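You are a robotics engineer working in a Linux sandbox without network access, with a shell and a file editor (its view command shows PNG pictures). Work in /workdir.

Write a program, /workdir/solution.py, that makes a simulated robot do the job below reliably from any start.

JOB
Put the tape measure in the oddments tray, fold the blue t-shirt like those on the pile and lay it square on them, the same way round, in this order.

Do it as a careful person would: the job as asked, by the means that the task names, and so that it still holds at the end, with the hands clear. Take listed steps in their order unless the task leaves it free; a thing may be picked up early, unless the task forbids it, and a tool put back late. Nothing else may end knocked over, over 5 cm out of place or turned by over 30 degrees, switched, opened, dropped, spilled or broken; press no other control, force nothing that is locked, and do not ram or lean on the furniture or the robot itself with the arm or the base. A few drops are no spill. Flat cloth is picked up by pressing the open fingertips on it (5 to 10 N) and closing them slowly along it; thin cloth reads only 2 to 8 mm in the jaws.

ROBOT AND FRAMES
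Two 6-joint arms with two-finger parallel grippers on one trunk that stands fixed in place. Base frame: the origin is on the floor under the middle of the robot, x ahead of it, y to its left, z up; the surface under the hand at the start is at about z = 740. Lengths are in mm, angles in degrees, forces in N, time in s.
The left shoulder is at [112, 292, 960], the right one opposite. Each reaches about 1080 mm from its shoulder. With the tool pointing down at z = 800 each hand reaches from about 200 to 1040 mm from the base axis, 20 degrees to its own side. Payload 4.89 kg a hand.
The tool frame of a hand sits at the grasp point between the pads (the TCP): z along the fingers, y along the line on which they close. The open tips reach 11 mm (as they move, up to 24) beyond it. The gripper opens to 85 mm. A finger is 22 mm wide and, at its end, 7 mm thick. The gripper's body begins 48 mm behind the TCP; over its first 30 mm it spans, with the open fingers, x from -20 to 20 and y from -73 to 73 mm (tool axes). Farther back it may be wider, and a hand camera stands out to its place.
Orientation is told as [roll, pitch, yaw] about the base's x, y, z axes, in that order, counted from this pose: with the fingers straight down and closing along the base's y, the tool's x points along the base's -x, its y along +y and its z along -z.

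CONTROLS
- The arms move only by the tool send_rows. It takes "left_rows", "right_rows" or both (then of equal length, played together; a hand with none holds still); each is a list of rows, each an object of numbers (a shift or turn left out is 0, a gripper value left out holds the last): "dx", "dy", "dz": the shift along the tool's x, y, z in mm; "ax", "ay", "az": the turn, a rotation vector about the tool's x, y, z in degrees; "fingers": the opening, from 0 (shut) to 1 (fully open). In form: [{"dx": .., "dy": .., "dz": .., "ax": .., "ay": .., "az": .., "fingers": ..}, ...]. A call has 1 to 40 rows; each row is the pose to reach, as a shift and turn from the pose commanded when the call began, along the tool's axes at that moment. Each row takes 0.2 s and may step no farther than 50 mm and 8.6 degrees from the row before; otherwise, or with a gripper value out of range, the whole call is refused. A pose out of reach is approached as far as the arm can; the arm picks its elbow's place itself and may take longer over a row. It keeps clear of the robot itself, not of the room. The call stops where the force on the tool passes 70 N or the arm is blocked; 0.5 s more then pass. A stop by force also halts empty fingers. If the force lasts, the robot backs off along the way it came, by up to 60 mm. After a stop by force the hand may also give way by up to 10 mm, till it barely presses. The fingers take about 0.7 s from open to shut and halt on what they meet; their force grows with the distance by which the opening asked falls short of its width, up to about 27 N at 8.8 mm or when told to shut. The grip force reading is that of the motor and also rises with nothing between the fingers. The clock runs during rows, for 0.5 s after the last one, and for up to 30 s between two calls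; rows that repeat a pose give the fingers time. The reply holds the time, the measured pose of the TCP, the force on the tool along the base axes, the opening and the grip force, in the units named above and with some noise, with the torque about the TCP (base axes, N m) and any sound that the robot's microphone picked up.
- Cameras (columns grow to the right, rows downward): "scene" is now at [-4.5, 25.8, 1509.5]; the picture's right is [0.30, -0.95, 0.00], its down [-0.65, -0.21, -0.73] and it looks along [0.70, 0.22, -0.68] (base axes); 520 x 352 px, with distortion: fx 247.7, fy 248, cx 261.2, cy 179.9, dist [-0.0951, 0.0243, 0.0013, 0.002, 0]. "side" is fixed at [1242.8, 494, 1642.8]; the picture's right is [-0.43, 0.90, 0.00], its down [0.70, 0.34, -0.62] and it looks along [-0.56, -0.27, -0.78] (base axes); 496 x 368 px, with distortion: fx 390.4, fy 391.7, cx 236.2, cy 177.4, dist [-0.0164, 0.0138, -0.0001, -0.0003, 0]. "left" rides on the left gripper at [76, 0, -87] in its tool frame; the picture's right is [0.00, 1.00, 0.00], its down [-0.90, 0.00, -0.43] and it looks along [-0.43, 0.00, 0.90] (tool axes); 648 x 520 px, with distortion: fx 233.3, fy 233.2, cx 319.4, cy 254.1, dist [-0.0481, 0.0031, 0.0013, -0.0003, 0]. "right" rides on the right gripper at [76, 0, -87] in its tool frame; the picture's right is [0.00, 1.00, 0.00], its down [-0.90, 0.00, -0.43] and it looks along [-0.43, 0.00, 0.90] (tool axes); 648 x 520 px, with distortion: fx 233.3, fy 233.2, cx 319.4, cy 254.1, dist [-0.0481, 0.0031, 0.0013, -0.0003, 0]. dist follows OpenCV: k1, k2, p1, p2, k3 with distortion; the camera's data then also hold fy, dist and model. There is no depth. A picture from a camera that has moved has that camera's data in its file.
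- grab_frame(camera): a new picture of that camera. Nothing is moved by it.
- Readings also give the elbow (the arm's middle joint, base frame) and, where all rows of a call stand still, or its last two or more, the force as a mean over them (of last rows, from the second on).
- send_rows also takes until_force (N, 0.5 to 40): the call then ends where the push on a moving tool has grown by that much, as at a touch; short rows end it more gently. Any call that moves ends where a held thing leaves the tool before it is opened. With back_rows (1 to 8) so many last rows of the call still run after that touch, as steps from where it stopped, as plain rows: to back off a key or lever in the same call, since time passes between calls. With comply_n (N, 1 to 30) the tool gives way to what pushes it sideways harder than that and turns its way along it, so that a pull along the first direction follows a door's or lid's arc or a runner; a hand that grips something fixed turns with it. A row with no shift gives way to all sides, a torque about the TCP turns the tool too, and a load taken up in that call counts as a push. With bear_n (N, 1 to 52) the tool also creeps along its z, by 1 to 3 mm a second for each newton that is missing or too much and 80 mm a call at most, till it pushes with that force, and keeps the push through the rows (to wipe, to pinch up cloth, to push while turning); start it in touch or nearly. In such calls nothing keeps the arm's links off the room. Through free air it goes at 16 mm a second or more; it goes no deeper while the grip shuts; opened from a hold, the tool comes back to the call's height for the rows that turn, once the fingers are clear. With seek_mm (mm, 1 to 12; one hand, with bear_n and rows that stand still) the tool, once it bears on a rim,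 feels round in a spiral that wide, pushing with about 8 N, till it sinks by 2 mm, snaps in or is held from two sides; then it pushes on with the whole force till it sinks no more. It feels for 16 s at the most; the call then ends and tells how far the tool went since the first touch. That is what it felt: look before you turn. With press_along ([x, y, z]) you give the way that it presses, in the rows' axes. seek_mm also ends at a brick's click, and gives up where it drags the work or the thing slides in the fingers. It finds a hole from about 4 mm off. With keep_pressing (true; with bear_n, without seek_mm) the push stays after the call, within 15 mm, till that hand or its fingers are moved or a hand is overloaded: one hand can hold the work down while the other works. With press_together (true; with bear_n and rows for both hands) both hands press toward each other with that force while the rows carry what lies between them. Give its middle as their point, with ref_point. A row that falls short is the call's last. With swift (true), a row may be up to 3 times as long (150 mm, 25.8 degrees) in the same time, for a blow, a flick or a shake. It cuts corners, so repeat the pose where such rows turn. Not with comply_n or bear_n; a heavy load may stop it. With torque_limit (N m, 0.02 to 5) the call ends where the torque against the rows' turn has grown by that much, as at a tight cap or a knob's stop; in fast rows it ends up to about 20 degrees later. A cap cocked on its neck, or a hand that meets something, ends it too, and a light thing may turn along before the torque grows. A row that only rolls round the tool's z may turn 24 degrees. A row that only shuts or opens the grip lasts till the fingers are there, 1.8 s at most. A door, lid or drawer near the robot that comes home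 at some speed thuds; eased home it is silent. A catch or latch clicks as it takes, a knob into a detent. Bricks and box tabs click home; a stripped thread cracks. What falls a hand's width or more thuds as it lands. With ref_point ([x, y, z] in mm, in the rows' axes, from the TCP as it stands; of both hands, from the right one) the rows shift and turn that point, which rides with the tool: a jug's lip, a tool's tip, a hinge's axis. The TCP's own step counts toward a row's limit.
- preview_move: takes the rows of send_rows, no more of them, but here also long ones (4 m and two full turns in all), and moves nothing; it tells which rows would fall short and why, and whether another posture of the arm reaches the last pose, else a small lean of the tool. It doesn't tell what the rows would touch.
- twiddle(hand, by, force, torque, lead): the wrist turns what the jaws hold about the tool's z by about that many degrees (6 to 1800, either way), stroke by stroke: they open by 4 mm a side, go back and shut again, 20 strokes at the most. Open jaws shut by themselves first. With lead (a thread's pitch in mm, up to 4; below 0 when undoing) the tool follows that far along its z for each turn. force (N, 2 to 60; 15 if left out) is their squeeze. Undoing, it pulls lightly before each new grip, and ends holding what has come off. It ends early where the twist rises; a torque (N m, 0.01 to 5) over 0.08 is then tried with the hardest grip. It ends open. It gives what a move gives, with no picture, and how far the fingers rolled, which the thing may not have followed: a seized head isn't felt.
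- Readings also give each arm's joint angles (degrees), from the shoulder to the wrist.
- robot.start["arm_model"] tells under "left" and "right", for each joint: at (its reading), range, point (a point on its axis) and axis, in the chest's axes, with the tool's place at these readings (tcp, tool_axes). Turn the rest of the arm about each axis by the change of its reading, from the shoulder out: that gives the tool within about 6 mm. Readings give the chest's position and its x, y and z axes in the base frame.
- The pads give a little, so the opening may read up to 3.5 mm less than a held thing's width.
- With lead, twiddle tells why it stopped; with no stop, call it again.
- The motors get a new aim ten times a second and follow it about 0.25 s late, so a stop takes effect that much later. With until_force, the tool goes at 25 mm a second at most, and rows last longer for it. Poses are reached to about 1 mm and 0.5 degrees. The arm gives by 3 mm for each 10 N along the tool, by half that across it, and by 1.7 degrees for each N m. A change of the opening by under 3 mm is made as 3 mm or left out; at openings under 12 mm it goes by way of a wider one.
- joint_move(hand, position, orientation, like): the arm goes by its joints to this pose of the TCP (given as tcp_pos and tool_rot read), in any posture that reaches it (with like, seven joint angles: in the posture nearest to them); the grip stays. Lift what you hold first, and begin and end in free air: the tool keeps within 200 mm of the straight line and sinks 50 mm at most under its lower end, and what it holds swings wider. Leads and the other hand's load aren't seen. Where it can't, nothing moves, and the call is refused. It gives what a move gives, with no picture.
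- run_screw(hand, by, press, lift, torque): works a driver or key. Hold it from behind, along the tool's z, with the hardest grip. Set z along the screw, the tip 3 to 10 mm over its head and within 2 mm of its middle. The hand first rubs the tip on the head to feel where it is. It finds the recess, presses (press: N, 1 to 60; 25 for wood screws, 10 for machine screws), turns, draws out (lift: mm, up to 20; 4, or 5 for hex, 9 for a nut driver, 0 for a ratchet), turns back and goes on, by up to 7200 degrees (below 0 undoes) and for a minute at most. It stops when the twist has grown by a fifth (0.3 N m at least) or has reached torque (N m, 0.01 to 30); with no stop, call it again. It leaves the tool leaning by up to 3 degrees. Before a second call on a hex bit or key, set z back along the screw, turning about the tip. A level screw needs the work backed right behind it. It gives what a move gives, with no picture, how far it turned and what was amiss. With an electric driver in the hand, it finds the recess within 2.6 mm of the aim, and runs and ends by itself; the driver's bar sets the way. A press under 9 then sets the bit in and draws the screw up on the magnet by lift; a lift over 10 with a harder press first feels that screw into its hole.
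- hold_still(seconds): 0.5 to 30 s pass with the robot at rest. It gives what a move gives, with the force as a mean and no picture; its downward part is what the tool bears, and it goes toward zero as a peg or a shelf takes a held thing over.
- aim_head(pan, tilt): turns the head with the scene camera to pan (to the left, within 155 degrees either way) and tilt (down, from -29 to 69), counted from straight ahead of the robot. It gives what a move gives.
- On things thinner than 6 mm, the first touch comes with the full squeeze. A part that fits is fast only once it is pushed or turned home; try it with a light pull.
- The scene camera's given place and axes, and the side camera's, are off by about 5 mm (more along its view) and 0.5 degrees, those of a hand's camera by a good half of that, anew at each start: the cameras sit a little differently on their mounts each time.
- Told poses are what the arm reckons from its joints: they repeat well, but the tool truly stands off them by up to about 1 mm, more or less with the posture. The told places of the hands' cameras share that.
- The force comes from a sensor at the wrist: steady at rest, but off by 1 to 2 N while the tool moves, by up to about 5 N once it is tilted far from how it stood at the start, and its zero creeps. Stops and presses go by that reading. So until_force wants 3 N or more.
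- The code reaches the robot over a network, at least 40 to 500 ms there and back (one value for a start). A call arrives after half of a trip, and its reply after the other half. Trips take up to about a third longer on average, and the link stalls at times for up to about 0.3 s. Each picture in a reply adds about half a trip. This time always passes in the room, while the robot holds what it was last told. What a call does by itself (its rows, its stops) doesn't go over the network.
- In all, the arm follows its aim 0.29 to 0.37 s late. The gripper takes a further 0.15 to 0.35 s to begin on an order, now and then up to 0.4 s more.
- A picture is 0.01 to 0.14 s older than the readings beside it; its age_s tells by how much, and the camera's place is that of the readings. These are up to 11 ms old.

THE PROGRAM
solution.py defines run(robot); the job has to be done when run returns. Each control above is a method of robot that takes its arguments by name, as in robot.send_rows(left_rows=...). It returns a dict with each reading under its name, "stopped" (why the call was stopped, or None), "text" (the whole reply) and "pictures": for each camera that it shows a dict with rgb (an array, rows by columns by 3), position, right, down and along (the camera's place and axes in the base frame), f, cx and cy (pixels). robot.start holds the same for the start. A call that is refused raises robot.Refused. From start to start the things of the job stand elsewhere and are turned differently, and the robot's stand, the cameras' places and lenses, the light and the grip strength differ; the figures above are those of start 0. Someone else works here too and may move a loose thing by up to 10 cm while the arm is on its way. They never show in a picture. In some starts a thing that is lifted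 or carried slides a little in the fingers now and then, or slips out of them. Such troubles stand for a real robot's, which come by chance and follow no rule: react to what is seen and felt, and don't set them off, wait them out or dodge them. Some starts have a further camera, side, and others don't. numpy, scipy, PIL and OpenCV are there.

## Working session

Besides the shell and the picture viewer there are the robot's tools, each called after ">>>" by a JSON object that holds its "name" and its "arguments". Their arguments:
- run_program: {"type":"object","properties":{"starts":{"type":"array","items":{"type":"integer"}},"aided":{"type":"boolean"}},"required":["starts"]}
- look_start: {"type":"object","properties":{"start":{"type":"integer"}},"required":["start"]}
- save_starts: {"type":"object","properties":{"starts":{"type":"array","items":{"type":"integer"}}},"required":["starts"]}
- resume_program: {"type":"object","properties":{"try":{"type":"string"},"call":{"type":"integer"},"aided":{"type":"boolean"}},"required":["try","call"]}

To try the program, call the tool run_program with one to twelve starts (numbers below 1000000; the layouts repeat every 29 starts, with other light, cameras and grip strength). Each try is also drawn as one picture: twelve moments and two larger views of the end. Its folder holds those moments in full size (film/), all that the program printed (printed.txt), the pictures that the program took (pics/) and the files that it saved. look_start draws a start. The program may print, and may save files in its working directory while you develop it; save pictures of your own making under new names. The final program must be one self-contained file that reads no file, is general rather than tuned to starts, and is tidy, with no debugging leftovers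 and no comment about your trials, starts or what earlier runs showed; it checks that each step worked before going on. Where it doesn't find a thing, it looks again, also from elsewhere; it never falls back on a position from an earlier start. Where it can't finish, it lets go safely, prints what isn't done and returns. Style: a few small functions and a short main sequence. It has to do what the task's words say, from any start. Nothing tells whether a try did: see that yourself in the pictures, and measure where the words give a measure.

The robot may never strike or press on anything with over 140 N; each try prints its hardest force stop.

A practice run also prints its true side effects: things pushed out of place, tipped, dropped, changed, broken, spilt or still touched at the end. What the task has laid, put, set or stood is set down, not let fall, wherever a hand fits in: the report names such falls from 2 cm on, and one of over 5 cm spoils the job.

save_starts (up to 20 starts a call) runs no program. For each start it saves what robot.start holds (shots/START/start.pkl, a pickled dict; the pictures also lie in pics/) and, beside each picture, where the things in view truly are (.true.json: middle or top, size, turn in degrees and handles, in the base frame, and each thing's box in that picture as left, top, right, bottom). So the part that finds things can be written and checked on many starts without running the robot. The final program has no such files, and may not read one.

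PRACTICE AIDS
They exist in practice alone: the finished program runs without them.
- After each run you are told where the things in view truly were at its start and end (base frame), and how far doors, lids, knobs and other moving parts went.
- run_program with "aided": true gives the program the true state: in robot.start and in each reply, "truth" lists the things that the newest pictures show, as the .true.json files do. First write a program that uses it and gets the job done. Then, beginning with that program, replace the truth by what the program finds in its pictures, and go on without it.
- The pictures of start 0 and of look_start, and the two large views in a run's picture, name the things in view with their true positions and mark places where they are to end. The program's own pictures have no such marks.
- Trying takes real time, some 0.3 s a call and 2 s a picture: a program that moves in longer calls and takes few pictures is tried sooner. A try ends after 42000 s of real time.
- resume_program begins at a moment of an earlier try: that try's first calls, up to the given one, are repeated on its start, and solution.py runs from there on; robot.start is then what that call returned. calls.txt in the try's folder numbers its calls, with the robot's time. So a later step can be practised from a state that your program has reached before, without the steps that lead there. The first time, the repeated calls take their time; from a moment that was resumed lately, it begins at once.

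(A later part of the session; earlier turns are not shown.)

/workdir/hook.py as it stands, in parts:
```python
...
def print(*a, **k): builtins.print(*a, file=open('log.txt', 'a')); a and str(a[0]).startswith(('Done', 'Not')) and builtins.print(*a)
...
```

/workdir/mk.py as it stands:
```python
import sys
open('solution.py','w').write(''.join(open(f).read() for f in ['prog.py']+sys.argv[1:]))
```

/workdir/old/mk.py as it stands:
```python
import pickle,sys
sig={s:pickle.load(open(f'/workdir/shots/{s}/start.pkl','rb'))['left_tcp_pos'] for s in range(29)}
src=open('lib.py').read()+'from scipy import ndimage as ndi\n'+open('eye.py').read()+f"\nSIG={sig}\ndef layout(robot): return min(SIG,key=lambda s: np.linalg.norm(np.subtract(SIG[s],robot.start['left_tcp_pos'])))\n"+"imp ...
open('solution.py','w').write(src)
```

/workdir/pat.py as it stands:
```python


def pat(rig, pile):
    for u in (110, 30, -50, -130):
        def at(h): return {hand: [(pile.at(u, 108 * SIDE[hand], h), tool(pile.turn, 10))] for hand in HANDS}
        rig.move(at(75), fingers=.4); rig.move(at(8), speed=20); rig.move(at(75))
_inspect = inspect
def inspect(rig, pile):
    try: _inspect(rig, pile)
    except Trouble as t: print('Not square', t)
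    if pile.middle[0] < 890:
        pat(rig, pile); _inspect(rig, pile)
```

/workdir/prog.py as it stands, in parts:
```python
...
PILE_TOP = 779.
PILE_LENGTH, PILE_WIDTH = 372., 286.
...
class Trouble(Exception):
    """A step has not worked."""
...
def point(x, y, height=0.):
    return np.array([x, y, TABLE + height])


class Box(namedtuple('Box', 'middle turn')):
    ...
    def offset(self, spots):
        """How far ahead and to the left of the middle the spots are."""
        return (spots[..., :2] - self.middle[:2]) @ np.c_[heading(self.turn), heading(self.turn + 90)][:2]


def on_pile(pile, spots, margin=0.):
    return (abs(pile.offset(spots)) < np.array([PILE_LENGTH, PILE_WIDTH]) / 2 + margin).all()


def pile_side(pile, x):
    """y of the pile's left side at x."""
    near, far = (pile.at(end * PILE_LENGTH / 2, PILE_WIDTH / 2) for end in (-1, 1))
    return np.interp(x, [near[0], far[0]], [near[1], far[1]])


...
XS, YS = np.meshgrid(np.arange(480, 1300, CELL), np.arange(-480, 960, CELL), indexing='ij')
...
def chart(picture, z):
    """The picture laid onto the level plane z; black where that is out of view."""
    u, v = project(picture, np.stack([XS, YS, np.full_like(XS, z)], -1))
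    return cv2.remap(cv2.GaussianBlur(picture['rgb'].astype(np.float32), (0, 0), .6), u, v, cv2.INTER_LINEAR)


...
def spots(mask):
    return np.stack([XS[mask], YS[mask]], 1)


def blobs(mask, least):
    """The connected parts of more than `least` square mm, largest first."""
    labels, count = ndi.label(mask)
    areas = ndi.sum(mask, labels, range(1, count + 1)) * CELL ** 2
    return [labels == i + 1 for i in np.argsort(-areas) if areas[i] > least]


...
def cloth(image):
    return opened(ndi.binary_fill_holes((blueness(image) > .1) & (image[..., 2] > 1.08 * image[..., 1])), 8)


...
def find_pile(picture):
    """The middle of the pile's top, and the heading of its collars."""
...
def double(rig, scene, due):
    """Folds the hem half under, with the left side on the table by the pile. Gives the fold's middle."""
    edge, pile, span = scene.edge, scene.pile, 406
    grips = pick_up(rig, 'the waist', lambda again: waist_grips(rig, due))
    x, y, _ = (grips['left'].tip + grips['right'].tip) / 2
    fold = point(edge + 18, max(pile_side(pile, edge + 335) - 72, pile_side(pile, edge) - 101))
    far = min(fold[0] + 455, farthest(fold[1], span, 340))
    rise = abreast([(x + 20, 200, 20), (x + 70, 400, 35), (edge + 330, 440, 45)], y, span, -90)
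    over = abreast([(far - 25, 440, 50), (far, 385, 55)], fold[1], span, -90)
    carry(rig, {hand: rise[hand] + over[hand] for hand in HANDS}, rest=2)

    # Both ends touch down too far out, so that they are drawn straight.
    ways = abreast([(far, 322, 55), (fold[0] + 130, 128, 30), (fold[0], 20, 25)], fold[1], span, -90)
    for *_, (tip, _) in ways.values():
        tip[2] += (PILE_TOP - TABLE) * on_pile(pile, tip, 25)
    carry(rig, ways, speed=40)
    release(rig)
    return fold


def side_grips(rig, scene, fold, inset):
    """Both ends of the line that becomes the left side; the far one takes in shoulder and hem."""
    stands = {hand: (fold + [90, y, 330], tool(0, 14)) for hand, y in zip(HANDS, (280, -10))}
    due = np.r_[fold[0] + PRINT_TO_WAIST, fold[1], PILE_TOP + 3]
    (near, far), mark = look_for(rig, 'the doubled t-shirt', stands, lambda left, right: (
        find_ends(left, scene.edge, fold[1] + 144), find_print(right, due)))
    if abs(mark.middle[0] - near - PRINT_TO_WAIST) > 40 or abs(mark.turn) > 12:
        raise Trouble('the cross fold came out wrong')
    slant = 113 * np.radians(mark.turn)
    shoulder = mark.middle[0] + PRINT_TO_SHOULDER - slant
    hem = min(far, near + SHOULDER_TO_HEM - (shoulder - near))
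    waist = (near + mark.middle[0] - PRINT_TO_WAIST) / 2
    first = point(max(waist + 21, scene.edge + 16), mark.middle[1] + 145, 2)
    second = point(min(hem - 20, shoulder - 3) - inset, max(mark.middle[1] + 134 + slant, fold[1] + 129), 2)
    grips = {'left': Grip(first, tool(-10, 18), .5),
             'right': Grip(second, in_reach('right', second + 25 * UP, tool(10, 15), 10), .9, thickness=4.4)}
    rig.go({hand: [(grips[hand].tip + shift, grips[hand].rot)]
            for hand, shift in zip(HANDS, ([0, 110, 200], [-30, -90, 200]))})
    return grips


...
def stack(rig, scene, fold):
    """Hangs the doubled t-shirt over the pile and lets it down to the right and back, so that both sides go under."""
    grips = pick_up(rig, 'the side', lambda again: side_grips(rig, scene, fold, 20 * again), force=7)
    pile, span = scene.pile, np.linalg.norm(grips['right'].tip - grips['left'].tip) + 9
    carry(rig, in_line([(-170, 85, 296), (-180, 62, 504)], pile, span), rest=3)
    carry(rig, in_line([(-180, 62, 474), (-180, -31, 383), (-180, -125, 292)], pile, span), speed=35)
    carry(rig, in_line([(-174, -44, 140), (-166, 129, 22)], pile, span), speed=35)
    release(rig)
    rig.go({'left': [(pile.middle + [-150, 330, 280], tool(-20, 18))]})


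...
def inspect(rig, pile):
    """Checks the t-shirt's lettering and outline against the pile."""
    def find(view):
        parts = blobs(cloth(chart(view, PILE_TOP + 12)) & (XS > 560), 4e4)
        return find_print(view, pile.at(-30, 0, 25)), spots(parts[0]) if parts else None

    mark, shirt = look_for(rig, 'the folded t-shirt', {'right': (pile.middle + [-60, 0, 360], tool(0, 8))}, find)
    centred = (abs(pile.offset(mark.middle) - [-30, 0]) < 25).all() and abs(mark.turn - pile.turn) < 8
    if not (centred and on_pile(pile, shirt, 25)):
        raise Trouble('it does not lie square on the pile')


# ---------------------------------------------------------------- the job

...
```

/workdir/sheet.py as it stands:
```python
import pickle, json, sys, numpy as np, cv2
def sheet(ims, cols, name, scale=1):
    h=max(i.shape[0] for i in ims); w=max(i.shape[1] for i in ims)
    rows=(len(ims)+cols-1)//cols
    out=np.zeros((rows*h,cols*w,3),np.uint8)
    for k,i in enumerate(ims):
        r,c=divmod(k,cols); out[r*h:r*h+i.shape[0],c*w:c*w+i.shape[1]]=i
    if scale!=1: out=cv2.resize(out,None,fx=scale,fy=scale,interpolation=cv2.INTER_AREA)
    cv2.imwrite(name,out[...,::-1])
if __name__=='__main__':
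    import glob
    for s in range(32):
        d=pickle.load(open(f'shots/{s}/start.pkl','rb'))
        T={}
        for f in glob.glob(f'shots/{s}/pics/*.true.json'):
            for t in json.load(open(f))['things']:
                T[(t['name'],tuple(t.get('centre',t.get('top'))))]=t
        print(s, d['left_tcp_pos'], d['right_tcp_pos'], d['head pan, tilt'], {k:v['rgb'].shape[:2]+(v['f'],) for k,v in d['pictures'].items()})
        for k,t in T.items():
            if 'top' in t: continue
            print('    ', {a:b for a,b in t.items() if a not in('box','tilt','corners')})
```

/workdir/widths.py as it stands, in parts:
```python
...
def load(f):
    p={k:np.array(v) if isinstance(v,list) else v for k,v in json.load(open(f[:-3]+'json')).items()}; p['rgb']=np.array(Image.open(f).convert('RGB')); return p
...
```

View /workdir/v/t.png

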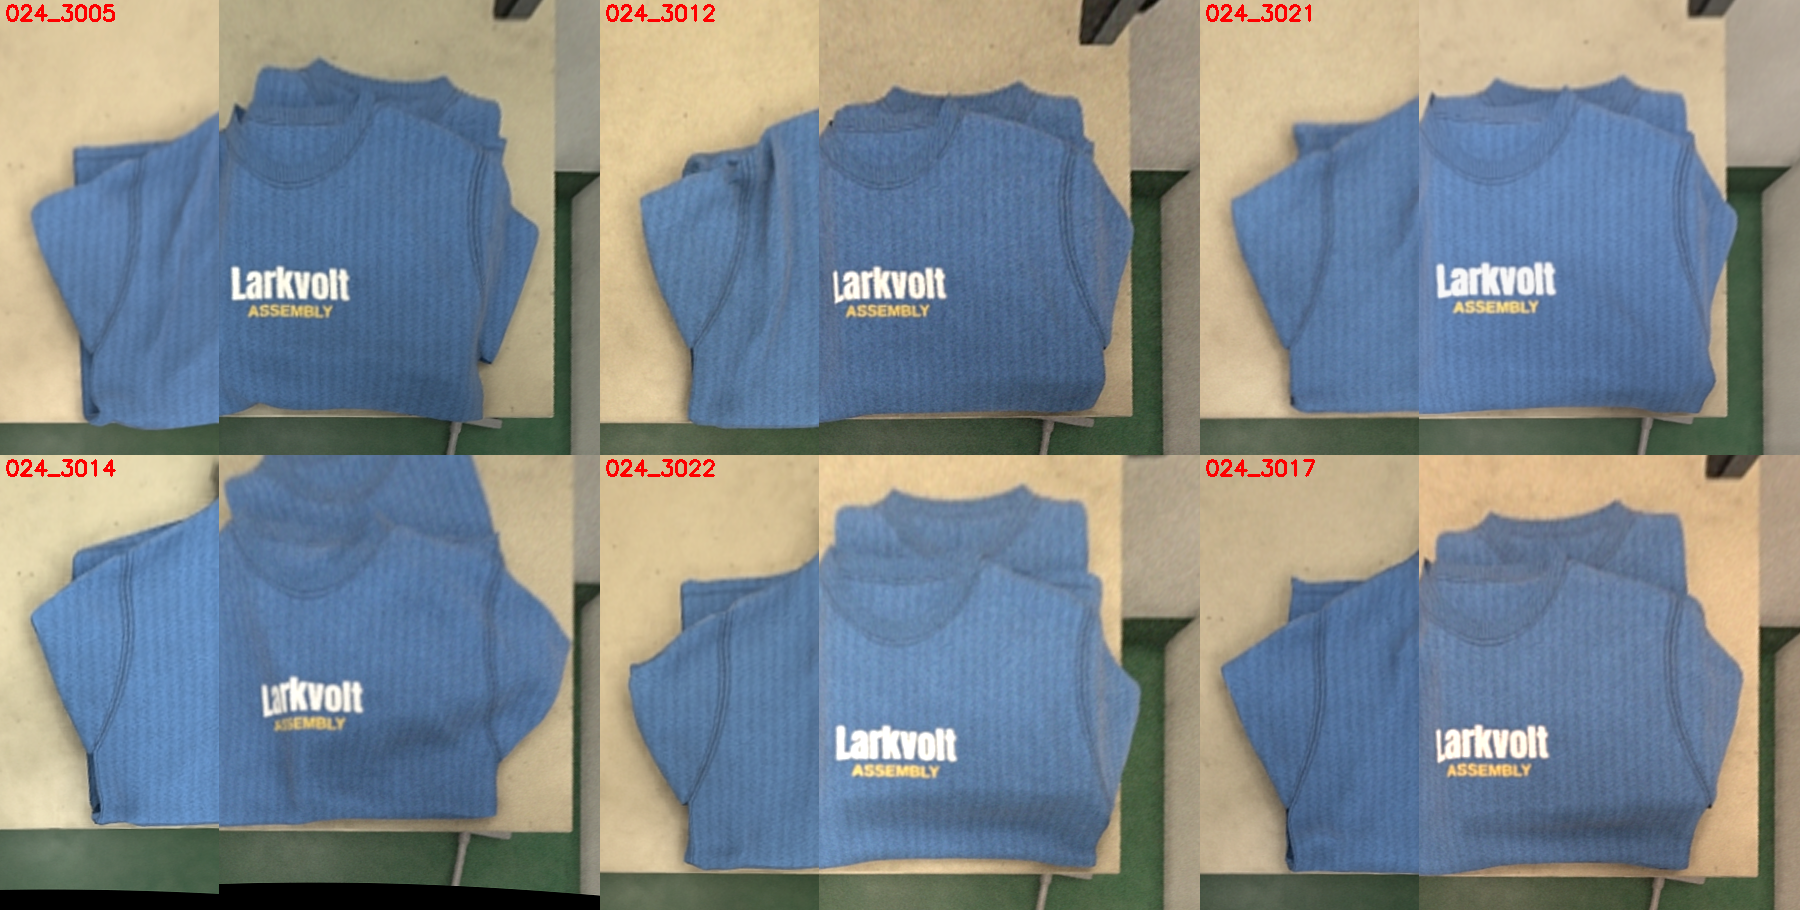

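```bash
cd /workdir; python3 - <<'E'
import pickle,numpy as np
R=pickle.load(open('v/widths.pkl','rb')); A=np.array(list(R.values()))
names='heading x dy turn far edge pu pl pturn Ln Lm Lf Rn Rm Rf w pile len'.split()
D=dict(zip(names,A.T)); np.set_printoptions(precision=2,suppress=True,linewidth=200)
for y in ('Ln','Lm','Lf','Rm','Rf','w','len'):
    print(y,'std %.1f'%D[y].std(),{k:round(float(np.corrcoef(D[k],D[y])[0,1]),2) for k in ('heading','x','dy','turn','far','edge')})
for y in ('Lm','Lf','w'):
    X=np.c_[np.ones(len(A)),D['dy']-D['dy'].mean(),D['edge']-D['edge'].mean(),D['heading']]
    c,*_=np.linalg.lstsq(X,D[y],rcond=None); print(y,c,'resid',(D[y]-X@c).std().round(1))
print(np.sort(D['w']))
E
cat fake.py | head -60
```

```text
Ln std 5.4 {'heading': 0.04, 'x': -0.24, 'dy': 0.38, 'turn': -0.01, 'far': -0.02, 'edge': -0.29}
Lm std 4.3 {'heading': -0.1, 'x': -0.21, 'dy': 0.47, 'turn': -0.15, 'far': -0.17, 'edge': -0.37}
Lf std 6.1 {'heading': -0.16, 'x': -0.2, 'dy': 0.35, 'turn': -0.07, 'far': -0.09, 'edge': -0.28}
Rm std 5.3 {'heading': 0.06, 'x': 0.04, 'dy': 0.04, 'turn': 0.07, 'far': 0.07, 'edge': -0.15}
Rf std 5.6 {'heading': 0.02, 'x': 0.03, 'dy': 0.04, 'turn': 0.04, 'far': 0.04, 'edge': -0.17}
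w std 7.5 {'heading': -0.1, 'x': -0.19, 'dy': 0.3, 'turn': -0.08, 'far': -0.09, 'edge': -0.17}
len std 6.9 {'heading': -0.05, 'x': -0.14, 'dy': 0.03, 'turn': -0.18, 'far': -0.17, 'edge': 0.06}
Lm [142.92   0.36  -0.11   0.03] resid 3.8
Lf [146.63   0.38  -0.07  -0.05] resid 5.7
w [295.39   0.54   0.1   -0.05] resid 7.1
[276. 282. 283. 284. 285. 285. 286. 286. 286. 287. 287. 288. 289. 290. 291. 292. 292. 292. 293. 293. 294. 294. 294. 295. 295. 295. 295. 295. 295. 295. 295. 295. 296. 297. 297. 298. 299. 299. 299.
 299. 299. 300. 300. 300. 300. 301. 301. 301. 302. 303. 303. 304. 304. 304. 304. 305. 305. 322.]
"""kinematic stand-in for the robot with the finders replaced by the truth"""
import pickle, json, glob, sys, os, numpy as np, traceback
from scipy.spatial.transform import Rotation as Rot
import arms, prog
from prog import Box, point, heading
from lib import DOWN, slack
PILES=pickle.load(open('/workdir/piles.pkl','rb'))
class Refused(Exception): pass
class Fake:
    Refused=Refused
    def __init__(s,n):
        s.start=pickle.load(open(f'/workdir/shots/{n}/start.pkl','rb')); s.r=dict(s.start); s.t=0; s.n=n; s.k=0
    def send_rows(s,**k):
        r=dict(s.r); n=0; tr={}; r['stopped']=None; st=[f.name for f in traceback.extract_stack() if f.filename.endswith('prog.py')]
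        for h in ('left','right'):
            rows=k.get(h+'_rows')
            if not rows: continue
            assert 1<=len(rows)<=40; assert n in (0,len(rows)); n=len(rows)
            p0=np.array(r[h+'_tcp_pos']); R0=Rot.from_euler('xyz',r[h+'_tool_rot'],degrees=True).as_matrix()@DOWN; p,R=p0,R0
            for w in rows:
                q=p0+R0@[w.get(a,0) for a in('dx','dy','dz')]; Q=R0@Rot.from_rotvec([w.get(a,0) for a in('ax','ay','az')],degrees=True).as_matrix()
                assert np.linalg.norm(q-p)<=50,('step',np.linalg.norm(q-p)); assert np.degrees(Rot.from_matrix(R.T@Q).magnitude())<=8.6
                p,R=q,Q; tr.setdefault(h,[]).append((p,R))
                if 'fingers' in w: assert 0<=w['fingers']<=1; r[h+'_finger_gap']=85*w['fingers'] if w['fingers'] else 54 if 'take_tape' in st else 5.4; r[h+'_grasp_force']=25*(w['fingers']==0)
            r[h+'_tcp_pos']=list(map(float,p.round(1))); r[h+'_tool_rot']=list(map(float,Rot.from_matrix(R@DOWN).as_euler('xyz',degrees=True).round(1)))
            if 'set_down' in st and 'jaws' in st: s.tape=np.r_[p[:2]+24*R[:2,2],779 if h=='right' else 740]
        s.k+=1; now={h:(np.array(r[h+'_tcp_pos']),Rot.from_euler('xyz',r[h+'_tool_rot'],degrees=True).as_matrix()@DOWN) for h in('left','right')}
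        c=min(arms.clearance(*[tr[h][i] if h in tr else now[h] for h in('left','right')]) for i in range(n)); sl=min((round(slack(h,*w)),h) for h in tr for w in tr[h]); lo=min([arms.lowest(h,*w) for h in tr for w in tr[h] if w[0][0]>s.edge-30] or [(999,)])
        q7=max(abs(arms.roll(h,*w)) for h in tr for w in tr[h])
        if q7>168 or c[0]<35 or sl[0]<3 or lo[0]<783: print('  start',s.n,'call',s.k,st[1:-1],'clear',c,'slack',sl,'low',lo,'q7',round(q7))
        if 'pinch' in st and 'bear_n' in k: s.note.append('%s lean %d %d'%(st[1],*[prog.lean_of(now[h][1]) for h in now]))
        s.t+=n*.2+.7; r['t']=s.t; s.r=r
        if s.k==s.fail: r['stopped']='test'
        return r
    def grab_frame(s,camera): s.t+=.2; return dict(pictures={camera:None})
def PAT(rig,pile):
    if not os.environ.get('PAT'): return
    exec(open('/workdir/pat.py').read().split('_inspect')[0],prog.__dict__); rig.go({'left':[(pile.middle+[-150,330,280],prog.tool(-20,18))],'right':[(pile.middle+[-60,0,360],prog.tool(0,8))]}); prog.pat(rig,pile)
def one(n,fail=0):
    f=Fake(n); f.fail=fail; pc,py,f.edge=PILES[n]; f.note=[]
    T={t['name']:t for g in glob.glob(f'/workdir/shots/{n}/pics/*.true.json') for t in json.load(open(g))['things']}
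    f.tape=np.r_[T['tape measure']['centre'][:2],779]; t=T['oddments tray']; tray=Box(point(*t.get('top',t.get('centre'))[:2]),0.); o=np.array(T['blue works t-shirt']['own_corners'][:2]); a=prog.angle_of(o[0]-o[1])-90
    corners={'left':Box(point(*o[0][:2]),a-23),'right':Box(point(*o[1][:2]),a+26)}
    prog.read_scene=lambda l,r: prog.Scene(f.edge,Box(pc,py),tray,f.tape,corners); prog.find_tape=lambda *a:f.tape; prog.find_tray=lambda p:tray
    prog.find_corner=lambda p,h,g:g; prog.find_print=lambda p,g:Box(g-[12*(g[2]>770),0,0],0.); prog.find_ends=lambda p,e,y:(e+14,e+336)
    prog.inspect=lambda rig,pile: rig.go({'right':[(pile.middle+[-60,0,360],prog.tool(0,8))]})
    prog.run(f); print(n,'t',round(f.t),f.note)
if __name__=='__main__':
    for n in sys.argv[1:]: one(*map(int,n.split(':')))
```

```bash
cd /workdir; cp prog.py old/prog024.py; python3 - <<'E'
s=open('prog.py').read()
def rep(a,b):
    global s
    assert s.count(a)==1,a
    s=s.replace(a,b)
rep("""    first = point(max(waist + 21, scene.edge + 16), mark.middle[1] + 145, 2)
    second = point(min(hem - 20, shoulder - 3) - inset, max(mark.middle[1] + 134 + slant, fold[1] + 129), 2)
""","""    middle = (mark.middle[1] + fold[1]) / 2
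    first = point(max(waist + 21, scene.edge + 16), middle + 142, 2)
    second = point(min(hem - 20, shoulder - 3) - inset, max(middle + 131 + slant, fold[1] + 129), 2)
""")
rep("pile_side(pile, edge) - 101","pile_side(pile, edge) - 98")
rep("[(-170, 85, 296), (-180, 62, 504)]","[(-170, 85, 296), (-180, 66, 499)]")
rep("[(-180, 62, 474), (-180, -31, 383), (-180, -125, 292)]","[(-180, 66, 465), (-180, -27, 374), (-180, -121, 284)]")
rep("[(-174, -44, 140), (-166, 129, 22)]","[(-174, -43, 136), (-166, 125, 22)]")
rep("""    if not (centred and on_pile(pile, shirt, 25)):
        raise Trouble('it does not lie square on the pile')
""","""    if not (centred and on_pile(pile, shirt, 25)):
        raise Trouble('it does not lie square on the pile')
    if abs(np.ptp(pile.offset(shirt)[:, 1]) - PILE_WIDTH) > 25:
        raise Trouble('it is not as wide as those on the pile')
""")
open('prog.py','w').write(s)
E
diff old/prog024.py prog.py; awk 'length>120' prog.py
for k in 0 1 2; do (timeout 550 python3 fake.py $(seq $k 3 28) > v/fake$k.txt 2>&1 &) ; done; sleep 5; while pgrep -f "fake.py [0-9]" >/dev/null; do sleep 3; done; cat v/fake?.txt | grep -c ^Done; cat v/fake?.txt | grep -vE "^Done| t [0-9]+ \[" | cut -c1-170
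```

```text
574c574
<     fold = point(edge + 18, max(pile_side(pile, edge + 335) - 72, pile_side(pile, edge) - 101))
---
>     fold = point(edge + 18, max(pile_side(pile, edge + 335) - 72, pile_side(pile, edge) - 98))
601,602c601,603
<     first = point(max(waist + 21, scene.edge + 16), mark.middle[1] + 145, 2)
<     second = point(min(hem - 20, shoulder - 3) - inset, max(mark.middle[1] + 134 + slant, fold[1] + 129), 2)
---
>     middle = (mark.middle[1] + fold[1]) / 2
>     first = point(max(waist + 21, scene.edge + 16), middle + 142, 2)
>     second = point(min(hem - 20, shoulder - 3) - inset, max(middle + 131 + slant, fold[1] + 129), 2)
644,646c645,647
<     carry(rig, in_line([(-170, 85, 296), (-180, 62, 504)], pile, span), rest=3)
<     carry(rig, in_line([(-180, 62, 474), (-180, -31, 383), (-180, -125, 292)], pile, span), speed=35)
<     carry(rig, in_line([(-174, -44, 140), (-166, 129, 22)], pile, span), speed=35)
---
>     carry(rig, in_line([(-170, 85, 296), (-180, 66, 499)], pile, span), rest=3)
>     carry(rig, in_line([(-180, 66, 465), (-180, -27, 374), (-180, -121, 284)], pile, span), speed=35)
>     carry(rig, in_line([(-174, -43, 136), (-166, 125, 22)], pile, span), speed=35)
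670a672,673
>     if abs(np.ptp(pile.offset(shirt)[:, 1]) - PILE_WIDTH) > 25:
>         raise Trouble('it is not as wide as those on the pile')
29
  start 9 call 29 ['spread', 'carry', 'go'] clear (302, 'link', 'link') slack (2, 'right') low (905, 'upper') q7 33
  start 21 call 18 ['spread', 'carry', 'go'] clear (307, 'link', 'link') slack (2, 'right') low (905, 'upper') q7 26
  start 27 call 45 ['stack', 'carry', 'go'] clear (21, 'f2', 'w3') slack (13, 'right') low (858, 'cam') q7 47
  start 27 call 46 ['stack', 'carry', 'go'] clear (30, 'f2', 'w3') slack (10, 'left') low (905, 'upper') q7 46
  start 27 call 47 ['stack', 'carry', 'go'] clear (27, 'link', 'w2') slack (14, 'left') low (816, 'cam') q7 46
  start 27 call 48 ['stack', 'release'] clear (27, 'link', 'w2') slack (14, 'right') low (816, 'cam') q7 34
  start 27 call 49 ['stack', 'release', 'go'] clear (27, 'link', 'w2') slack (16, 'right') low (826, 'cam') q7 34
  start 27 call 50 ['stack', 'go'] clear (31, 'link', 'w2') slack (141, 'left') low (905, 'upper') q7 32
  start 10 call 19 ['spread', 'carry', 'go'] clear (302, 'link', 'link') slack (2, 'right') low (905, 'upper') q7 33
  start 13 call 18 ['spread', 'carry', 'go'] clear (305, 'link', 'link') slack (2, 'right') low (905, 'upper') q7 24
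  start 19 call 18 ['spread', 'carry', 'go'] clear (292, 'elbow', 'w2') slack (2, 'right') low (905, 'upper') q7 30
  start 11 call 18 ['spread', 'carry', 'go'] clear (305, 'link', 'link') slack (2, 'right') low (905, 'upper') q7 24
  start 14 call 18 ['spread', 'carry', 'go'] clear (271, 'elbow', 'w2') slack (1, 'right') low (905, 'upper') q7 32
  start 20 call 19 ['spread', 'carry', 'go'] clear (302, 'link', 'link') slack (2, 'right') low (905, 'upper') q7 33
```

```bash
cd /workdir; python3 - <<'E'
import glob,json,numpy as np
from PIL import Image
from prog import *
def load(f):
    p={k:np.array(v) if isinstance(v,list) else v for k,v in json.load(open(f[:-3]+'json')).items()}; p['rgb']=np.array(Image.open(f).convert('RGB')); return p
for d in sorted(glob.glob('runs/02[34]_*')):
    if 'Done' not in open(d+'/printed.txt').read(): continue
    fs=sorted(glob.glob(d+'/pics/*_right.png')); b=next(x for x in (find_pile(load(f)) for f in fs[1:]) if x)
    sh=spots(blobs(cloth(chart(load(fs[-1]),PILE_TOP+12))&(XS>560),4e4)[0]); print(d[-4:],round(np.ptp(b.offset(sh)[:,1])-PILE_WIDTH),end='; ')
E
python3 mk.py; cmp prog.py solution.py && echo same
```

```text
3000 -3; 3001 16; 3002 8; 3003 9; 3004 8; 3006 0; 3007 1; 3008 -4; 3009 1; 3010 8; 3011 6; 3005 37; 3012 19; 3013 15; 3014 6; 3015 18; 3016 11; 3017 9; 3018 19; 3019 14; 3020 14; 3021 0; 3022 -10; same
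```

>>> {"name": "run_program", "arguments": {"starts": [3023,3024,3025,3026,3027,3028,3029,3030,3031,3032,3033,3034], "aided": false}}

```text
start 3023: the program ran to its end; ended at 168 s after 62 calls; force stops 0; side effects: none; picture: runs/025_start3023/film.png
truly, at the start (base frame, mm): tape measure middle [807.0, -190.0, 790.0], turned -139.0 degrees; oddments tray top [700.0, 640.0, 744.0], turned -90.0 degrees; blue works t-shirt middle [890.0, 258.0, 759.0], its own corners (two of the hem, then the upper outer ends) [[854.0, 547.0, 742.0], [738.0, 91.0, 742.0], [999.0, 225.0, 775.0], [999.0, 214.0, 769.0]], the middle of its top edge [648.0, 248.0, 757.0], 35% lying open; oddments tray middle [700.0, 640.0, 752.0], turned -90.0 degrees; folded works t-shirt middle [847.0, -194.0, 769.0], turned -88.0 degrees
truly, at the end (base frame, mm): tape measure middle [701.0, 642.0, 755.0], turned -55.0 degrees; oddments tray top [700.0, 640.0, 744.0], turned -90.0 degrees; blue works t-shirt middle [833.0, -187.0, 792.0], its own corners (two of the hem, then the upper outer ends) [[996.0, -108.0, 781.0], [988.0, -179.0, 780.0], [908.0, -158.0, 780.0], [851.0, -202.0, 801.0]], the middle of its top edge [1006.0, -185.0, 791.0], 26% lying open; folded works t-shirt middle [847.0, -194.0, 769.0], turned -88.0 degrees; folded works t-shirt middle [852.0, -200.0, 749.0], turned -90.0 degrees
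Done: the tape measure is in the tray and the t-shirt lies folded on the pile.

start 3024: the program ran to its end; ended at 163 s after 64 calls; force stops 0; side effects: none; picture: runs/025_start3024/film.png
truly, at the start (base frame, mm): tape measure middle [876.0, -114.0, 790.0], turned -143.0 degrees; oddments tray top [700.0, 690.0, 744.0], turned -90.0 degrees; blue works t-shirt middle [902.0, 278.0, 759.0], its own corners (two of the hem, then the upper outer ends) [[822.0, 559.0, 742.0], [777.0, 90.0, 742.0], [1014.0, 263.0, 775.0], [1016.0, 252.0, 769.0]], the middle of its top edge [664.0, 231.0, 757.0], 34% lying open; oddments tray middle [700.0, 690.0, 752.0], turned -90.0 degrees
truly, at the end (base frame, mm): tape measure middle [698.0, 697.0, 755.0], turned -64.0 degrees; oddments tray top [700.0, 690.0, 744.0], turned -90.0 degrees; blue works t-shirt middle [889.0, -120.0, 790.0], its own corners (two of the hem, then the upper outer ends) [[1053.0, -44.0, 781.0], [1017.0, -112.0, 781.0], [969.0, -92.0, 780.0], [923.0, -156.0, 795.0]], the middle of its top edge [1067.0, -118.0, 781.0], 29% lying open; folded works t-shirt middle [915.0, -120.0, 769.0], turned -92.0 degrees; folded works t-shirt middle [921.0, -131.0, 749.0], turned -94.0 degrees
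Done: the tape measure is in the tray and the t-shirt lies folded on the pile.

start 3025: the program ran to its end; ended at 200 s after 79 calls; force stops 0; side effects: none; picture: runs/025_start3025/film.png
truly, at the start (base frame, mm): tape measure middle [898.0, -166.0, 790.0], turned -147.0 degrees; oddments tray top [750.0, 640.0, 744.0], turned -90.0 degrees; blue works t-shirt middle [946.0, 218.0, 759.0], its own corners (two of the hem, then the upper outer ends) [[847.0, 492.0, 742.0], [835.0, 21.0, 742.0], [1059.0, 210.0, 775.0], [1062.0, 199.0, 769.0]], the middle of its top edge [713.0, 154.0, 757.0], 34% lying open; oddments tray middle [750.0, 640.0, 752.0], turned -90.0 degrees
truly, at the end (base frame, mm): tape measure middle [749.0, 643.0, 755.0], turned -68.0 degrees; oddments tray top [750.0, 640.0, 744.0], turned -90.0 degrees; blue works t-shirt middle [911.0, -172.0, 791.0], its own corners (two of the hem, then the upper outer ends) [[1038.0, -149.0, 798.0], [1058.0, -191.0, 781.0], [978.0, -168.0, 780.0], [933.0, -211.0, 789.0]], the middle of its top edge [1080.0, -192.0, 784.0], 27% lying open; folded works t-shirt middle [937.0, -175.0, 769.0], turned -96.0 degrees; folded works t-shirt middle [941.0, -188.0, 749.0], turned -98.0 degrees
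Done: the tape measure is in the tray and the t-shirt lies folded on the pile.

start 3026: the program ran to its end; ended at 167 s after 66 calls; force stops 0; side effects: none; picture: runs/025_start3026/film.png
truly, at the start (base frame, mm): tape measure middle [875.0, -163.0, 790.0], turned -144.0 degrees; oddments tray top [750.0, 640.0, 744.0], turned -90.0 degrees; blue works t-shirt middle [946.0, 286.0, 759.0], its own corners (two of the hem, then the upper outer ends) [[821.0, 550.0, 742.0], [854.0, 80.0, 742.0], [1059.0, 289.0, 775.0], [1063.0, 278.0, 769.0]], the middle of its top edge [719.0, 201.0, 757.0], 34% lying open; oddments tray middle [750.0, 640.0, 752.0], turned -90.0 degrees
truly, at the end (base frame, mm): tape measure middle [751.0, 644.0, 755.0], turned -64.0 degrees; oddments tray top [750.0, 640.0, 744.0], turned -90.0 degrees; blue works t-shirt middle [893.0, -174.0, 792.0], its own corners (two of the hem, then the upper outer ends) [[1002.0, -120.0, 791.0], [1021.0, -201.0, 781.0], [955.0, -162.0, 780.0], [924.0, -217.0, 788.0]], the middle of its top edge [1066.0, -171.0, 781.0], 27% lying open; folded works t-shirt middle [914.0, -170.0, 769.0], turned -93.0 degrees; folded works t-shirt middle [919.0, -182.0, 749.0], turned -96.0 degrees
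Done: the tape measure is in the tray and the t-shirt lies folded on the pile.

start 3027: the program ran to its end; ended at 167 s after 68 calls; force stops 0; side effects: none; picture: runs/025_start3027/film.png
truly, at the start (base frame, mm): tape measure middle [829.0, -144.0, 790.0], turned -134.0 degrees; oddments tray top [700.0, 690.0, 744.0], turned -90.0 degrees; blue works t-shirt middle [888.0, 302.0, 759.0], its own corners (two of the hem, then the upper outer ends) [[864.0, 593.0, 742.0], [730.0, 141.0, 742.0], [995.0, 265.0, 775.0], [995.0, 254.0, 769.0]], the middle of its top edge [646.0, 302.0, 757.0], 34% lying open; folded works t-shirt middle [869.0, -144.0, 769.0], turned -82.0 degrees; folded works t-shirt middle [873.0, -144.0, 749.0], turned -85.0 degrees
truly, at the end (base frame, mm): tape measure middle [701.0, 695.0, 755.0], turned -52.0 degrees; oddments tray top [700.0, 690.0, 744.0], turned -90.0 degrees; blue works t-shirt middle [863.0, -145.0, 791.0], its own corners (two of the hem, then the upper outer ends) [[1020.0, -49.0, 781.0], [1033.0, -141.0, 781.0], [924.0, -107.0, 780.0], [910.0, -162.0, 792.0]], the middle of its top edge [1029.0, -122.0, 784.0], 27% lying open; folded works t-shirt middle [869.0, -144.0, 769.0], turned -82.0 degrees; folded works t-shirt middle [873.0, -144.0, 749.0], turned -85.0 degrees
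Done: the tape measure is in the tray and the t-shirt lies folded on the pile.

start 3028: the program ran to its end; ended at 154 s after 62 calls; force stops 0; side effects: none; picture: runs/025_start3028/film.png
truly, at the start (base frame, mm): tape measure middle [797.0, -111.0, 790.0], turned -139.0 degrees; oddments tray top [700.0, 740.0, 744.0], turned -90.0 degrees; blue works t-shirt middle [892.0, 383.0, 759.0], its own corners (two of the hem, then the upper outer ends) [[815.0, 664.0, 742.0], [766.0, 196.0, 742.0], [1004.0, 366.0, 775.0], [1006.0, 355.0, 769.0]], the middle of its top edge [654.0, 339.0, 757.0], 34% lying open; folded works t-shirt middle [837.0, -115.0, 769.0], turned -88.0 degrees; folded works t-shirt middle [844.0, -122.0, 749.0], turned -91.0 degrees
truly, at the end (base frame, mm): tape measure middle [703.0, 739.0, 755.0], turned -59.0 degrees; oddments tray top [700.0, 740.0, 744.0], turned -90.0 degrees; blue works t-shirt middle [821.0, -119.0, 791.0], its own corners (two of the hem, then the upper outer ends) [[986.0, -50.0, 781.0], [954.0, -131.0, 781.0], [879.0, -106.0, 780.0], [888.0, -146.0, 795.0]], the middle of its top edge [999.0, -120.0, 781.0], 29% lying open; folded works t-shirt middle [837.0, -115.0, 769.0], turned -88.0 degrees; folded works t-shirt middle [844.0, -122.0, 749.0], turned -91.0 degrees
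Done: the tape measure is in the tray and the t-shirt lies folded on the pile.

start 3029: the program ran to its end; ended at 172 s after 64 calls; force stops 0; side effects: none; picture: runs/025_start3029/film.png
truly, at the start (base frame, mm): tape measure middle [818.0, -146.0, 790.0], turned -143.0 degrees; oddments tray top [750.0, 690.0, 744.0], turned -90.0 degrees; blue works t-shirt middle [910.0, 331.0, 759.0], its own corners (two of the hem, then the upper outer ends) [[827.0, 610.0, 742.0], [787.0, 141.0, 742.0], [1022.0, 316.0, 775.0], [1024.0, 305.0, 769.0]], the middle of its top edge [673.0, 281.0, 757.0], 34% lying open
truly, at the end (base frame, mm): tape measure middle [749.0, 692.0, 755.0], turned -60.0 degrees; oddments tray top [750.0, 690.0, 744.0], turned -90.0 degrees; blue works t-shirt middle [839.0, -149.0, 791.0], its own corners (two of the hem, then the upper outer ends) [[993.0, -114.0, 781.0], [997.0, -172.0, 781.0], [902.0, -138.0, 780.0], [883.0, -164.0, 799.0]], the middle of its top edge [1014.0, -160.0, 781.0], 27% lying open; folded works t-shirt middle [858.0, -152.0, 769.0], turned -92.0 degrees; folded works t-shirt middle [863.0, -163.0, 749.0], turned -95.0 degrees
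Done: the tape measure is in the tray and the t-shirt lies folded on the pile.

start 3030: the program ran to its end; ended at 181 s after 68 calls; force stops 0; side effects: none; picture: runs/025_start3030/film.png
truly, at the start (base frame, mm): tape measure middle [832.0, -35.0, 790.0], turned -148.0 degrees; oddments tray top [700.0, 740.0, 744.0], turned -90.0 degrees; blue works t-shirt middle [925.0, 337.0, 759.0], its own corners (two of the hem, then the upper outer ends) [[852.0, 619.0, 742.0], [795.0, 152.0, 742.0], [1036.0, 318.0, 775.0], [1038.0, 307.0, 769.0]], the middle of its top edge [686.0, 296.0, 757.0], 34% lying open
truly, at the end (base frame, mm): tape measure middle [702.0, 739.0, 755.0], turned -71.0 degrees; oddments tray top [700.0, 740.0, 744.0], turned -90.0 degrees; blue works t-shirt middle [846.0, -35.0, 792.0], its own corners (two of the hem, then the upper outer ends) [[1015.0, 12.0, 781.0], [962.0, -49.0, 781.0], [909.0, -45.0, 780.0], [884.0, -82.0, 801.0]], the middle of its top edge [1016.0, -74.0, 781.0], 27% lying open; folded works t-shirt middle [870.0, -45.0, 769.0], turned -96.0 degrees; folded works t-shirt middle [874.0, -58.0, 749.0], turned -99.0 degrees
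Done: the tape measure is in the tray and the t-shirt lies folded on the pile.

start 3031: the program ran to its end; ended at 154 s after 64 calls; force stops 0; side effects: none; picture: runs/025_start3031/film.png
truly, at the start (base frame, mm): tape measure middle [807.0, -100.0, 790.0], turned -141.0 degrees; oddments tray top [700.0, 690.0, 744.0], turned -90.0 degrees; blue works t-shirt middle [912.0, 333.0, 759.0], its own corners (two of the hem, then the upper outer ends) [[825.0, 611.0, 742.0], [792.0, 141.0, 742.0], [1024.0, 320.0, 775.0], [1026.0, 309.0, 769.0]], the middle of its top edge [676.0, 280.0, 757.0], 34% lying open; folded works t-shirt middle [846.0, -106.0, 769.0], turned -90.0 degrees; oddments tray middle [700.0, 690.0, 752.0], turned -90.0 degrees; folded works t-shirt middle [852.0, -114.0, 749.0], turned -93.0 degrees
truly, at the end (base frame, mm): tape measure middle [702.0, 690.0, 755.0], turned -60.0 degrees; oddments tray top [700.0, 690.0, 744.0], turned -90.0 degrees; blue works t-shirt middle [839.0, -105.0, 791.0], its own corners (two of the hem, then the upper outer ends) [[1001.0, -39.0, 781.0], [986.0, -136.0, 781.0], [904.0, -95.0, 780.0], [876.0, -142.0, 799.0]], the middle of its top edge [1013.0, -98.0, 781.0], 28% lying open; folded works t-shirt middle [846.0, -105.0, 769.0], turned -90.0 degrees; folded works t-shirt middle [852.0, -114.0, 749.0], turned -93.0 degrees
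Done: the tape measure is in the tray and the t-shirt lies folded on the pile.

start 3032: the program ran to its end; ended at 158 s after 64 calls; force stops 0; side effects: none; picture: runs/025_start3032/film.png
truly, at the start (base frame, mm): tape measure middle [850.0, -192.0, 790.0], turned -135.0 degrees; oddments tray top [750.0, 640.0, 744.0], turned -90.0 degrees; blue works t-shirt middle [912.0, 243.0, 759.0], its own corners (two of the hem, then the upper outer ends) [[821.0, 519.0, 742.0], [795.0, 49.0, 742.0], [1025.0, 231.0, 775.0], [1027.0, 220.0, 769.0]], the middle of its top edge [677.0, 186.0, 757.0], 35% lying open; oddments tray middle [750.0, 640.0, 752.0], turned -90.0 degrees
truly, at the end (base frame, mm): tape measure middle [751.0, 643.0, 755.0], turned -54.0 degrees; oddments tray top [750.0, 640.0, 744.0], turned -90.0 degrees; blue works t-shirt middle [877.0, -200.0, 791.0], its own corners (two of the hem, then the upper outer ends) [[1028.0, -112.0, 781.0], [1025.0, -203.0, 781.0], [945.0, -168.0, 780.0], [913.0, -233.0, 788.0]], the middle of its top edge [1051.0, -180.0, 781.0], 28% lying open; folded works t-shirt middle [890.0, -192.0, 769.0], turned -84.0 degrees; folded works t-shirt middle [895.0, -194.0, 749.0], turned -86.0 degrees
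Done: the tape measure is in the tray and the t-shirt lies folded on the pile.

start 3033: the program ran to its end; ended at 187 s after 66 calls; force stops 0; side effects: none; picture: runs/025_start3033/film.png
truly, at the start (base frame, mm): tape measure middle [857.0, -140.0, 790.0], turned -137.0 degrees; oddments tray top [750.0, 690.0, 744.0], turned -90.0 degrees; blue works t-shirt middle [966.0, 293.0, 759.0], its own corners (two of the hem, then the upper outer ends) [[854.0, 562.0, 742.0], [864.0, 91.0, 742.0], [1079.0, 290.0, 775.0], [1082.0, 279.0, 769.0]], the middle of its top edge [736.0, 218.0, 757.0], 34% lying open; oddments tray middle [750.0, 690.0, 752.0], turned -90.0 degrees; folded works t-shirt middle [897.0, -142.0, 769.0], turned -86.0 degrees; folded works t-shirt middle [902.0, -146.0, 749.0], turned -89.0 degrees
truly, at the end (base frame, mm): tape measure middle [750.0, 695.0, 755.0], turned -61.0 degrees; oddments tray top [750.0, 690.0, 744.0], turned -90.0 degrees; blue works t-shirt middle [886.0, -143.0, 790.0], its own corners (two of the hem, then the upper outer ends) [[1040.0, -50.0, 781.0], [1038.0, -150.0, 781.0], [962.0, -117.0, 780.0], [916.0, -183.0, 788.0]], the middle of its top edge [1063.0, -126.0, 781.0], 28% lying open; folded works t-shirt middle [897.0, -142.0, 769.0], turned -86.0 degrees; folded works t-shirt middle [902.0, -146.0, 749.0], turned -89.0 degrees
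Done: the tape measure is in the tray and the t-shirt lies folded on the pile.

start 3034: the program ran to its end; ended at 158 s after 64 calls; force stops 0; side effects: none; picture: runs/025_start3034/film.png
truly, at the start (base frame, mm): tape measure middle [792.0, -153.0, 790.0], turned -150.0 degrees; oddments tray top [700.0, 640.0, 744.0], turned -90.0 degrees; blue works t-shirt middle [857.0, 220.0, 759.0], its own corners (two of the hem, then the upper outer ends) [[744.0, 489.0, 742.0], [757.0, 18.0, 742.0], [971.0, 218.0, 775.0], [974.0, 207.0, 769.0]], the middle of its top edge [628.0, 144.0, 757.0], 34% lying open; folded works t-shirt middle [830.0, -165.0, 769.0], turned -99.0 degrees; folded works t-shirt middle [833.0, -175.0, 749.0], turned -101.0 degrees; oddments tray middle [700.0, 640.0, 752.0], turned -90.0 degrees
truly, at the end (base frame, mm): tape measure middle [699.0, 643.0, 755.0], turned -67.0 degrees; oddments tray top [700.0, 640.0, 744.0], turned -90.0 degrees; blue works t-shirt middle [814.0, -163.0, 791.0], its own corners (two of the hem, then the upper outer ends) [[986.0, -130.0, 781.0], [965.0, -222.0, 781.0], [870.0, -144.0, 780.0], [846.0, -208.0, 792.0]], the middle of its top edge [978.0, -189.0, 785.0], 28% lying open; folded works t-shirt middle [830.0, -164.0, 769.0], turned -99.0 degrees; folded works t-shirt middle [833.0, -175.0, 749.0], turned -101.0 degrees
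Done: the tape measure is in the tray and the t-shirt lies folded on the pile.
```

```bash
cd /workdir; S=$(seq 3023 3034); python3 final.py 025 $S; python3 widths.py 025; for s in $S; do echo $s $(awk '{printf "%s", substr($4,1,1)}' runs/025_start$s/calls.txt); done
```

```text
3023 left(near,mid,far)   10    4    1 | right    5    4    5 | far end(l,neck,r)    5    4   12 | width -1
3024 left(near,mid,far)    7    4    1 | right    4   -7   -8 | far end(l,neck,r)    2   -4    0 | width +9
3025 left(near,mid,far)    5    0   -5 | right    6    1    4 | far end(l,neck,r)   -6   -5    2 | width +0
3026 left(near,mid,far)   -2    3    4 | right    1   -6   -4 | far end(l,neck,r)   -5   -2    7 | width +6
3027 left(near,mid,far)    1   -2   -2 | right    7   -1    1 | far end(l,neck,r)   10    4   14 | width -4
3028 left(near,mid,far)    6   -1    0 | right    5   -6   -3 | far end(l,neck,r)   17    2    7 | width +4
3029 left(near,mid,far)    7    1   -3 | right    5    1    3 | far end(l,neck,r)   -1   -2   13 | width +5
3030 left(near,mid,far)   10    7    3 | right    4    8   10 | far end(l,neck,r)   -4   -6    2 | width +1
3031 left(near,mid,far)    3    2    4 | right    5   -1    4 | far end(l,neck,r)   12    5   16 | width +5
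3032 left(near,mid,far)   -3   -4   -4 | right    4   -7   -8 | far end(l,neck,r)    8    4   15 | width +5
3033 left(near,mid,far)    7    2    4 | right    4   -1   -1 | far end(l,neck,r)    8    6   17 | width +5
3034 left(near,mid,far)    6    3    3 | right  -10   -2   -5 | far end(l,neck,r)    1   -7   -2 | width +8
mean [ 5.  2.  1.  4. -2. -0.  4. -0.  9.  4.]
std [4. 3. 3. 5. 5. 6. 7. 5. 7. 4.]
025_start3023  pile   1.5  851 | mark dy    6 turn   0.0 far-grip  134 edge  222 | print  -36   -8   1.6 | L  141  139  139 R -128 -128 -128 | w 273 pile 272 len 344
025_start3024  pile  -1.6  915 | mark dy    4 turn   4.0 far-grip  141 edge  223 | print  -38   -9   2.8 | L  142  140  140 R -130 -143 -147 | w 289 pile 278 len 351
025_start3025  pile  -5.7  929 | mark dy    6 turn   0.0 far-grip  134 edge  226 | print  -37   -4   0.7 | L  141  138  134 R -125 -134 -133 | w 278 pile 277 len 343
025_start3026  pile  -2.3  905 | mark dy   11 turn   0.0 far-grip  134 edge  219 | print  -29   -4   2.3 | L  135  140  142 R -127 -138 -139 | w 281 pile 275 len 345
025_start3027  pile   7.6  872 | mark dy    1 turn   1.0 far-grip  135 edge  234 | print  -30  -13   0.5 | L  136  135  137 R -124 -133 -134 | w 272 pile 276 len 353
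025_start3028  pile   0.5  839 | mark dy    4 turn   0.0 far-grip  134 edge  217 | print  -32   -9  -1.8 | L  136  134  140 R -133 -143 -142 | w 284 pile 279 len 355
025_start3029  pile  -1.0  852 | mark dy    7 turn   0.0 far-grip  134 edge  226 | print  -33   -5  -1.0 | L  147  139  137 R -123 -132 -134 | w 283 pile 279 len 351
025_start3030  pile  -6.3  860 | mark dy    1 turn   1.0 far-grip  135 edge  224 | print  -33   -7   3.5 | L  147  143  141 R -127 -130 -131 | w 281 pile 280 len 342
025_start3031  pile   0.0  848 | mark dy   11 turn   1.9 far-grip  137 edge  221 | print  -27   -5   2.3 | L  139  140  146 R -128 -138 -137 | w 286 pile 283 len 361
025_start3032  pile   6.3  887 | mark dy    5 turn   2.2 far-grip  138 edge  218 | print  -28  -14   0.2 | L  132  133  135 R -126 -139 -142 | w 278 pile 272 len 354
025_start3033  pile   4.8  899 | mark dy    4 turn   2.0 far-grip  137 edge  220 | print  -27   -8   2.2 | L  147  143  147 R -128 -135 -140 | w 289 pile 281 len 368
025_start3034  pile  -9.5  831 | mark dy    3 turn   1.0 far-grip  135 edge  223 | print  -43   -9   2.7 | L  141  141  144 R -146 -140 -145 | w 290 pile 282 len 352
[  -0.5  874.4    5.7    1.1  136.1  223.3  -33.1   -8.4    1.3  140.3  138.8  140.2 -128.8 -136.1 -137.7  282.   277.8  351.6]
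[ 4.9 30.9  3.1  1.2  2.3  4.3  4.6  3.2  1.6  4.8  3.1  3.9  5.8  4.7  5.6  5.8  3.4  7.3]
3023 sggssgssssgsssssggsggsssssssssgssssssssggssssssssssssssssssssg
3024 sggssgssssgsssssggsggsssssssssgssssssssssggssssssssssssssssssssg
3025 sggsgsssssssssggssgssssgsssssggsggsssssssssssgssssssssssggssssssssssssssssssssg
3026 sggssgssssgsssssggsggsssssssssssgssssssssssggssssssssssssssssssssg
3027 sggssgssssgsssssggsggsssssssssssgssssssssssggssssssssssssssssssssssg
3028 sggssgssssgsssssggsggsssssssssgssssssssggssssssssssssssssssssg
3029 sggssgssssgsssssggsggsssssssssgssssssssssggssssssssssssssssssssg
3030 sggssgssssgsssssggsggsssssssssssgssssssssssggssssssssssssssssssssssg
3031 sggssgssssgsssssggsggsssssssssgssssssssssggssssssssssssssssssssg
3032 sggssgssssgsssssggsggsssssssssgssssssssssggssssssssssssssssssssg
3033 sggssgssssgsssssggsggsssssssssssgssssssssssggssssssssssssssssssssg
3034 sggssgssssgsssssggsggsssssssssgssssssssggssssssssssssssssssssssg
```

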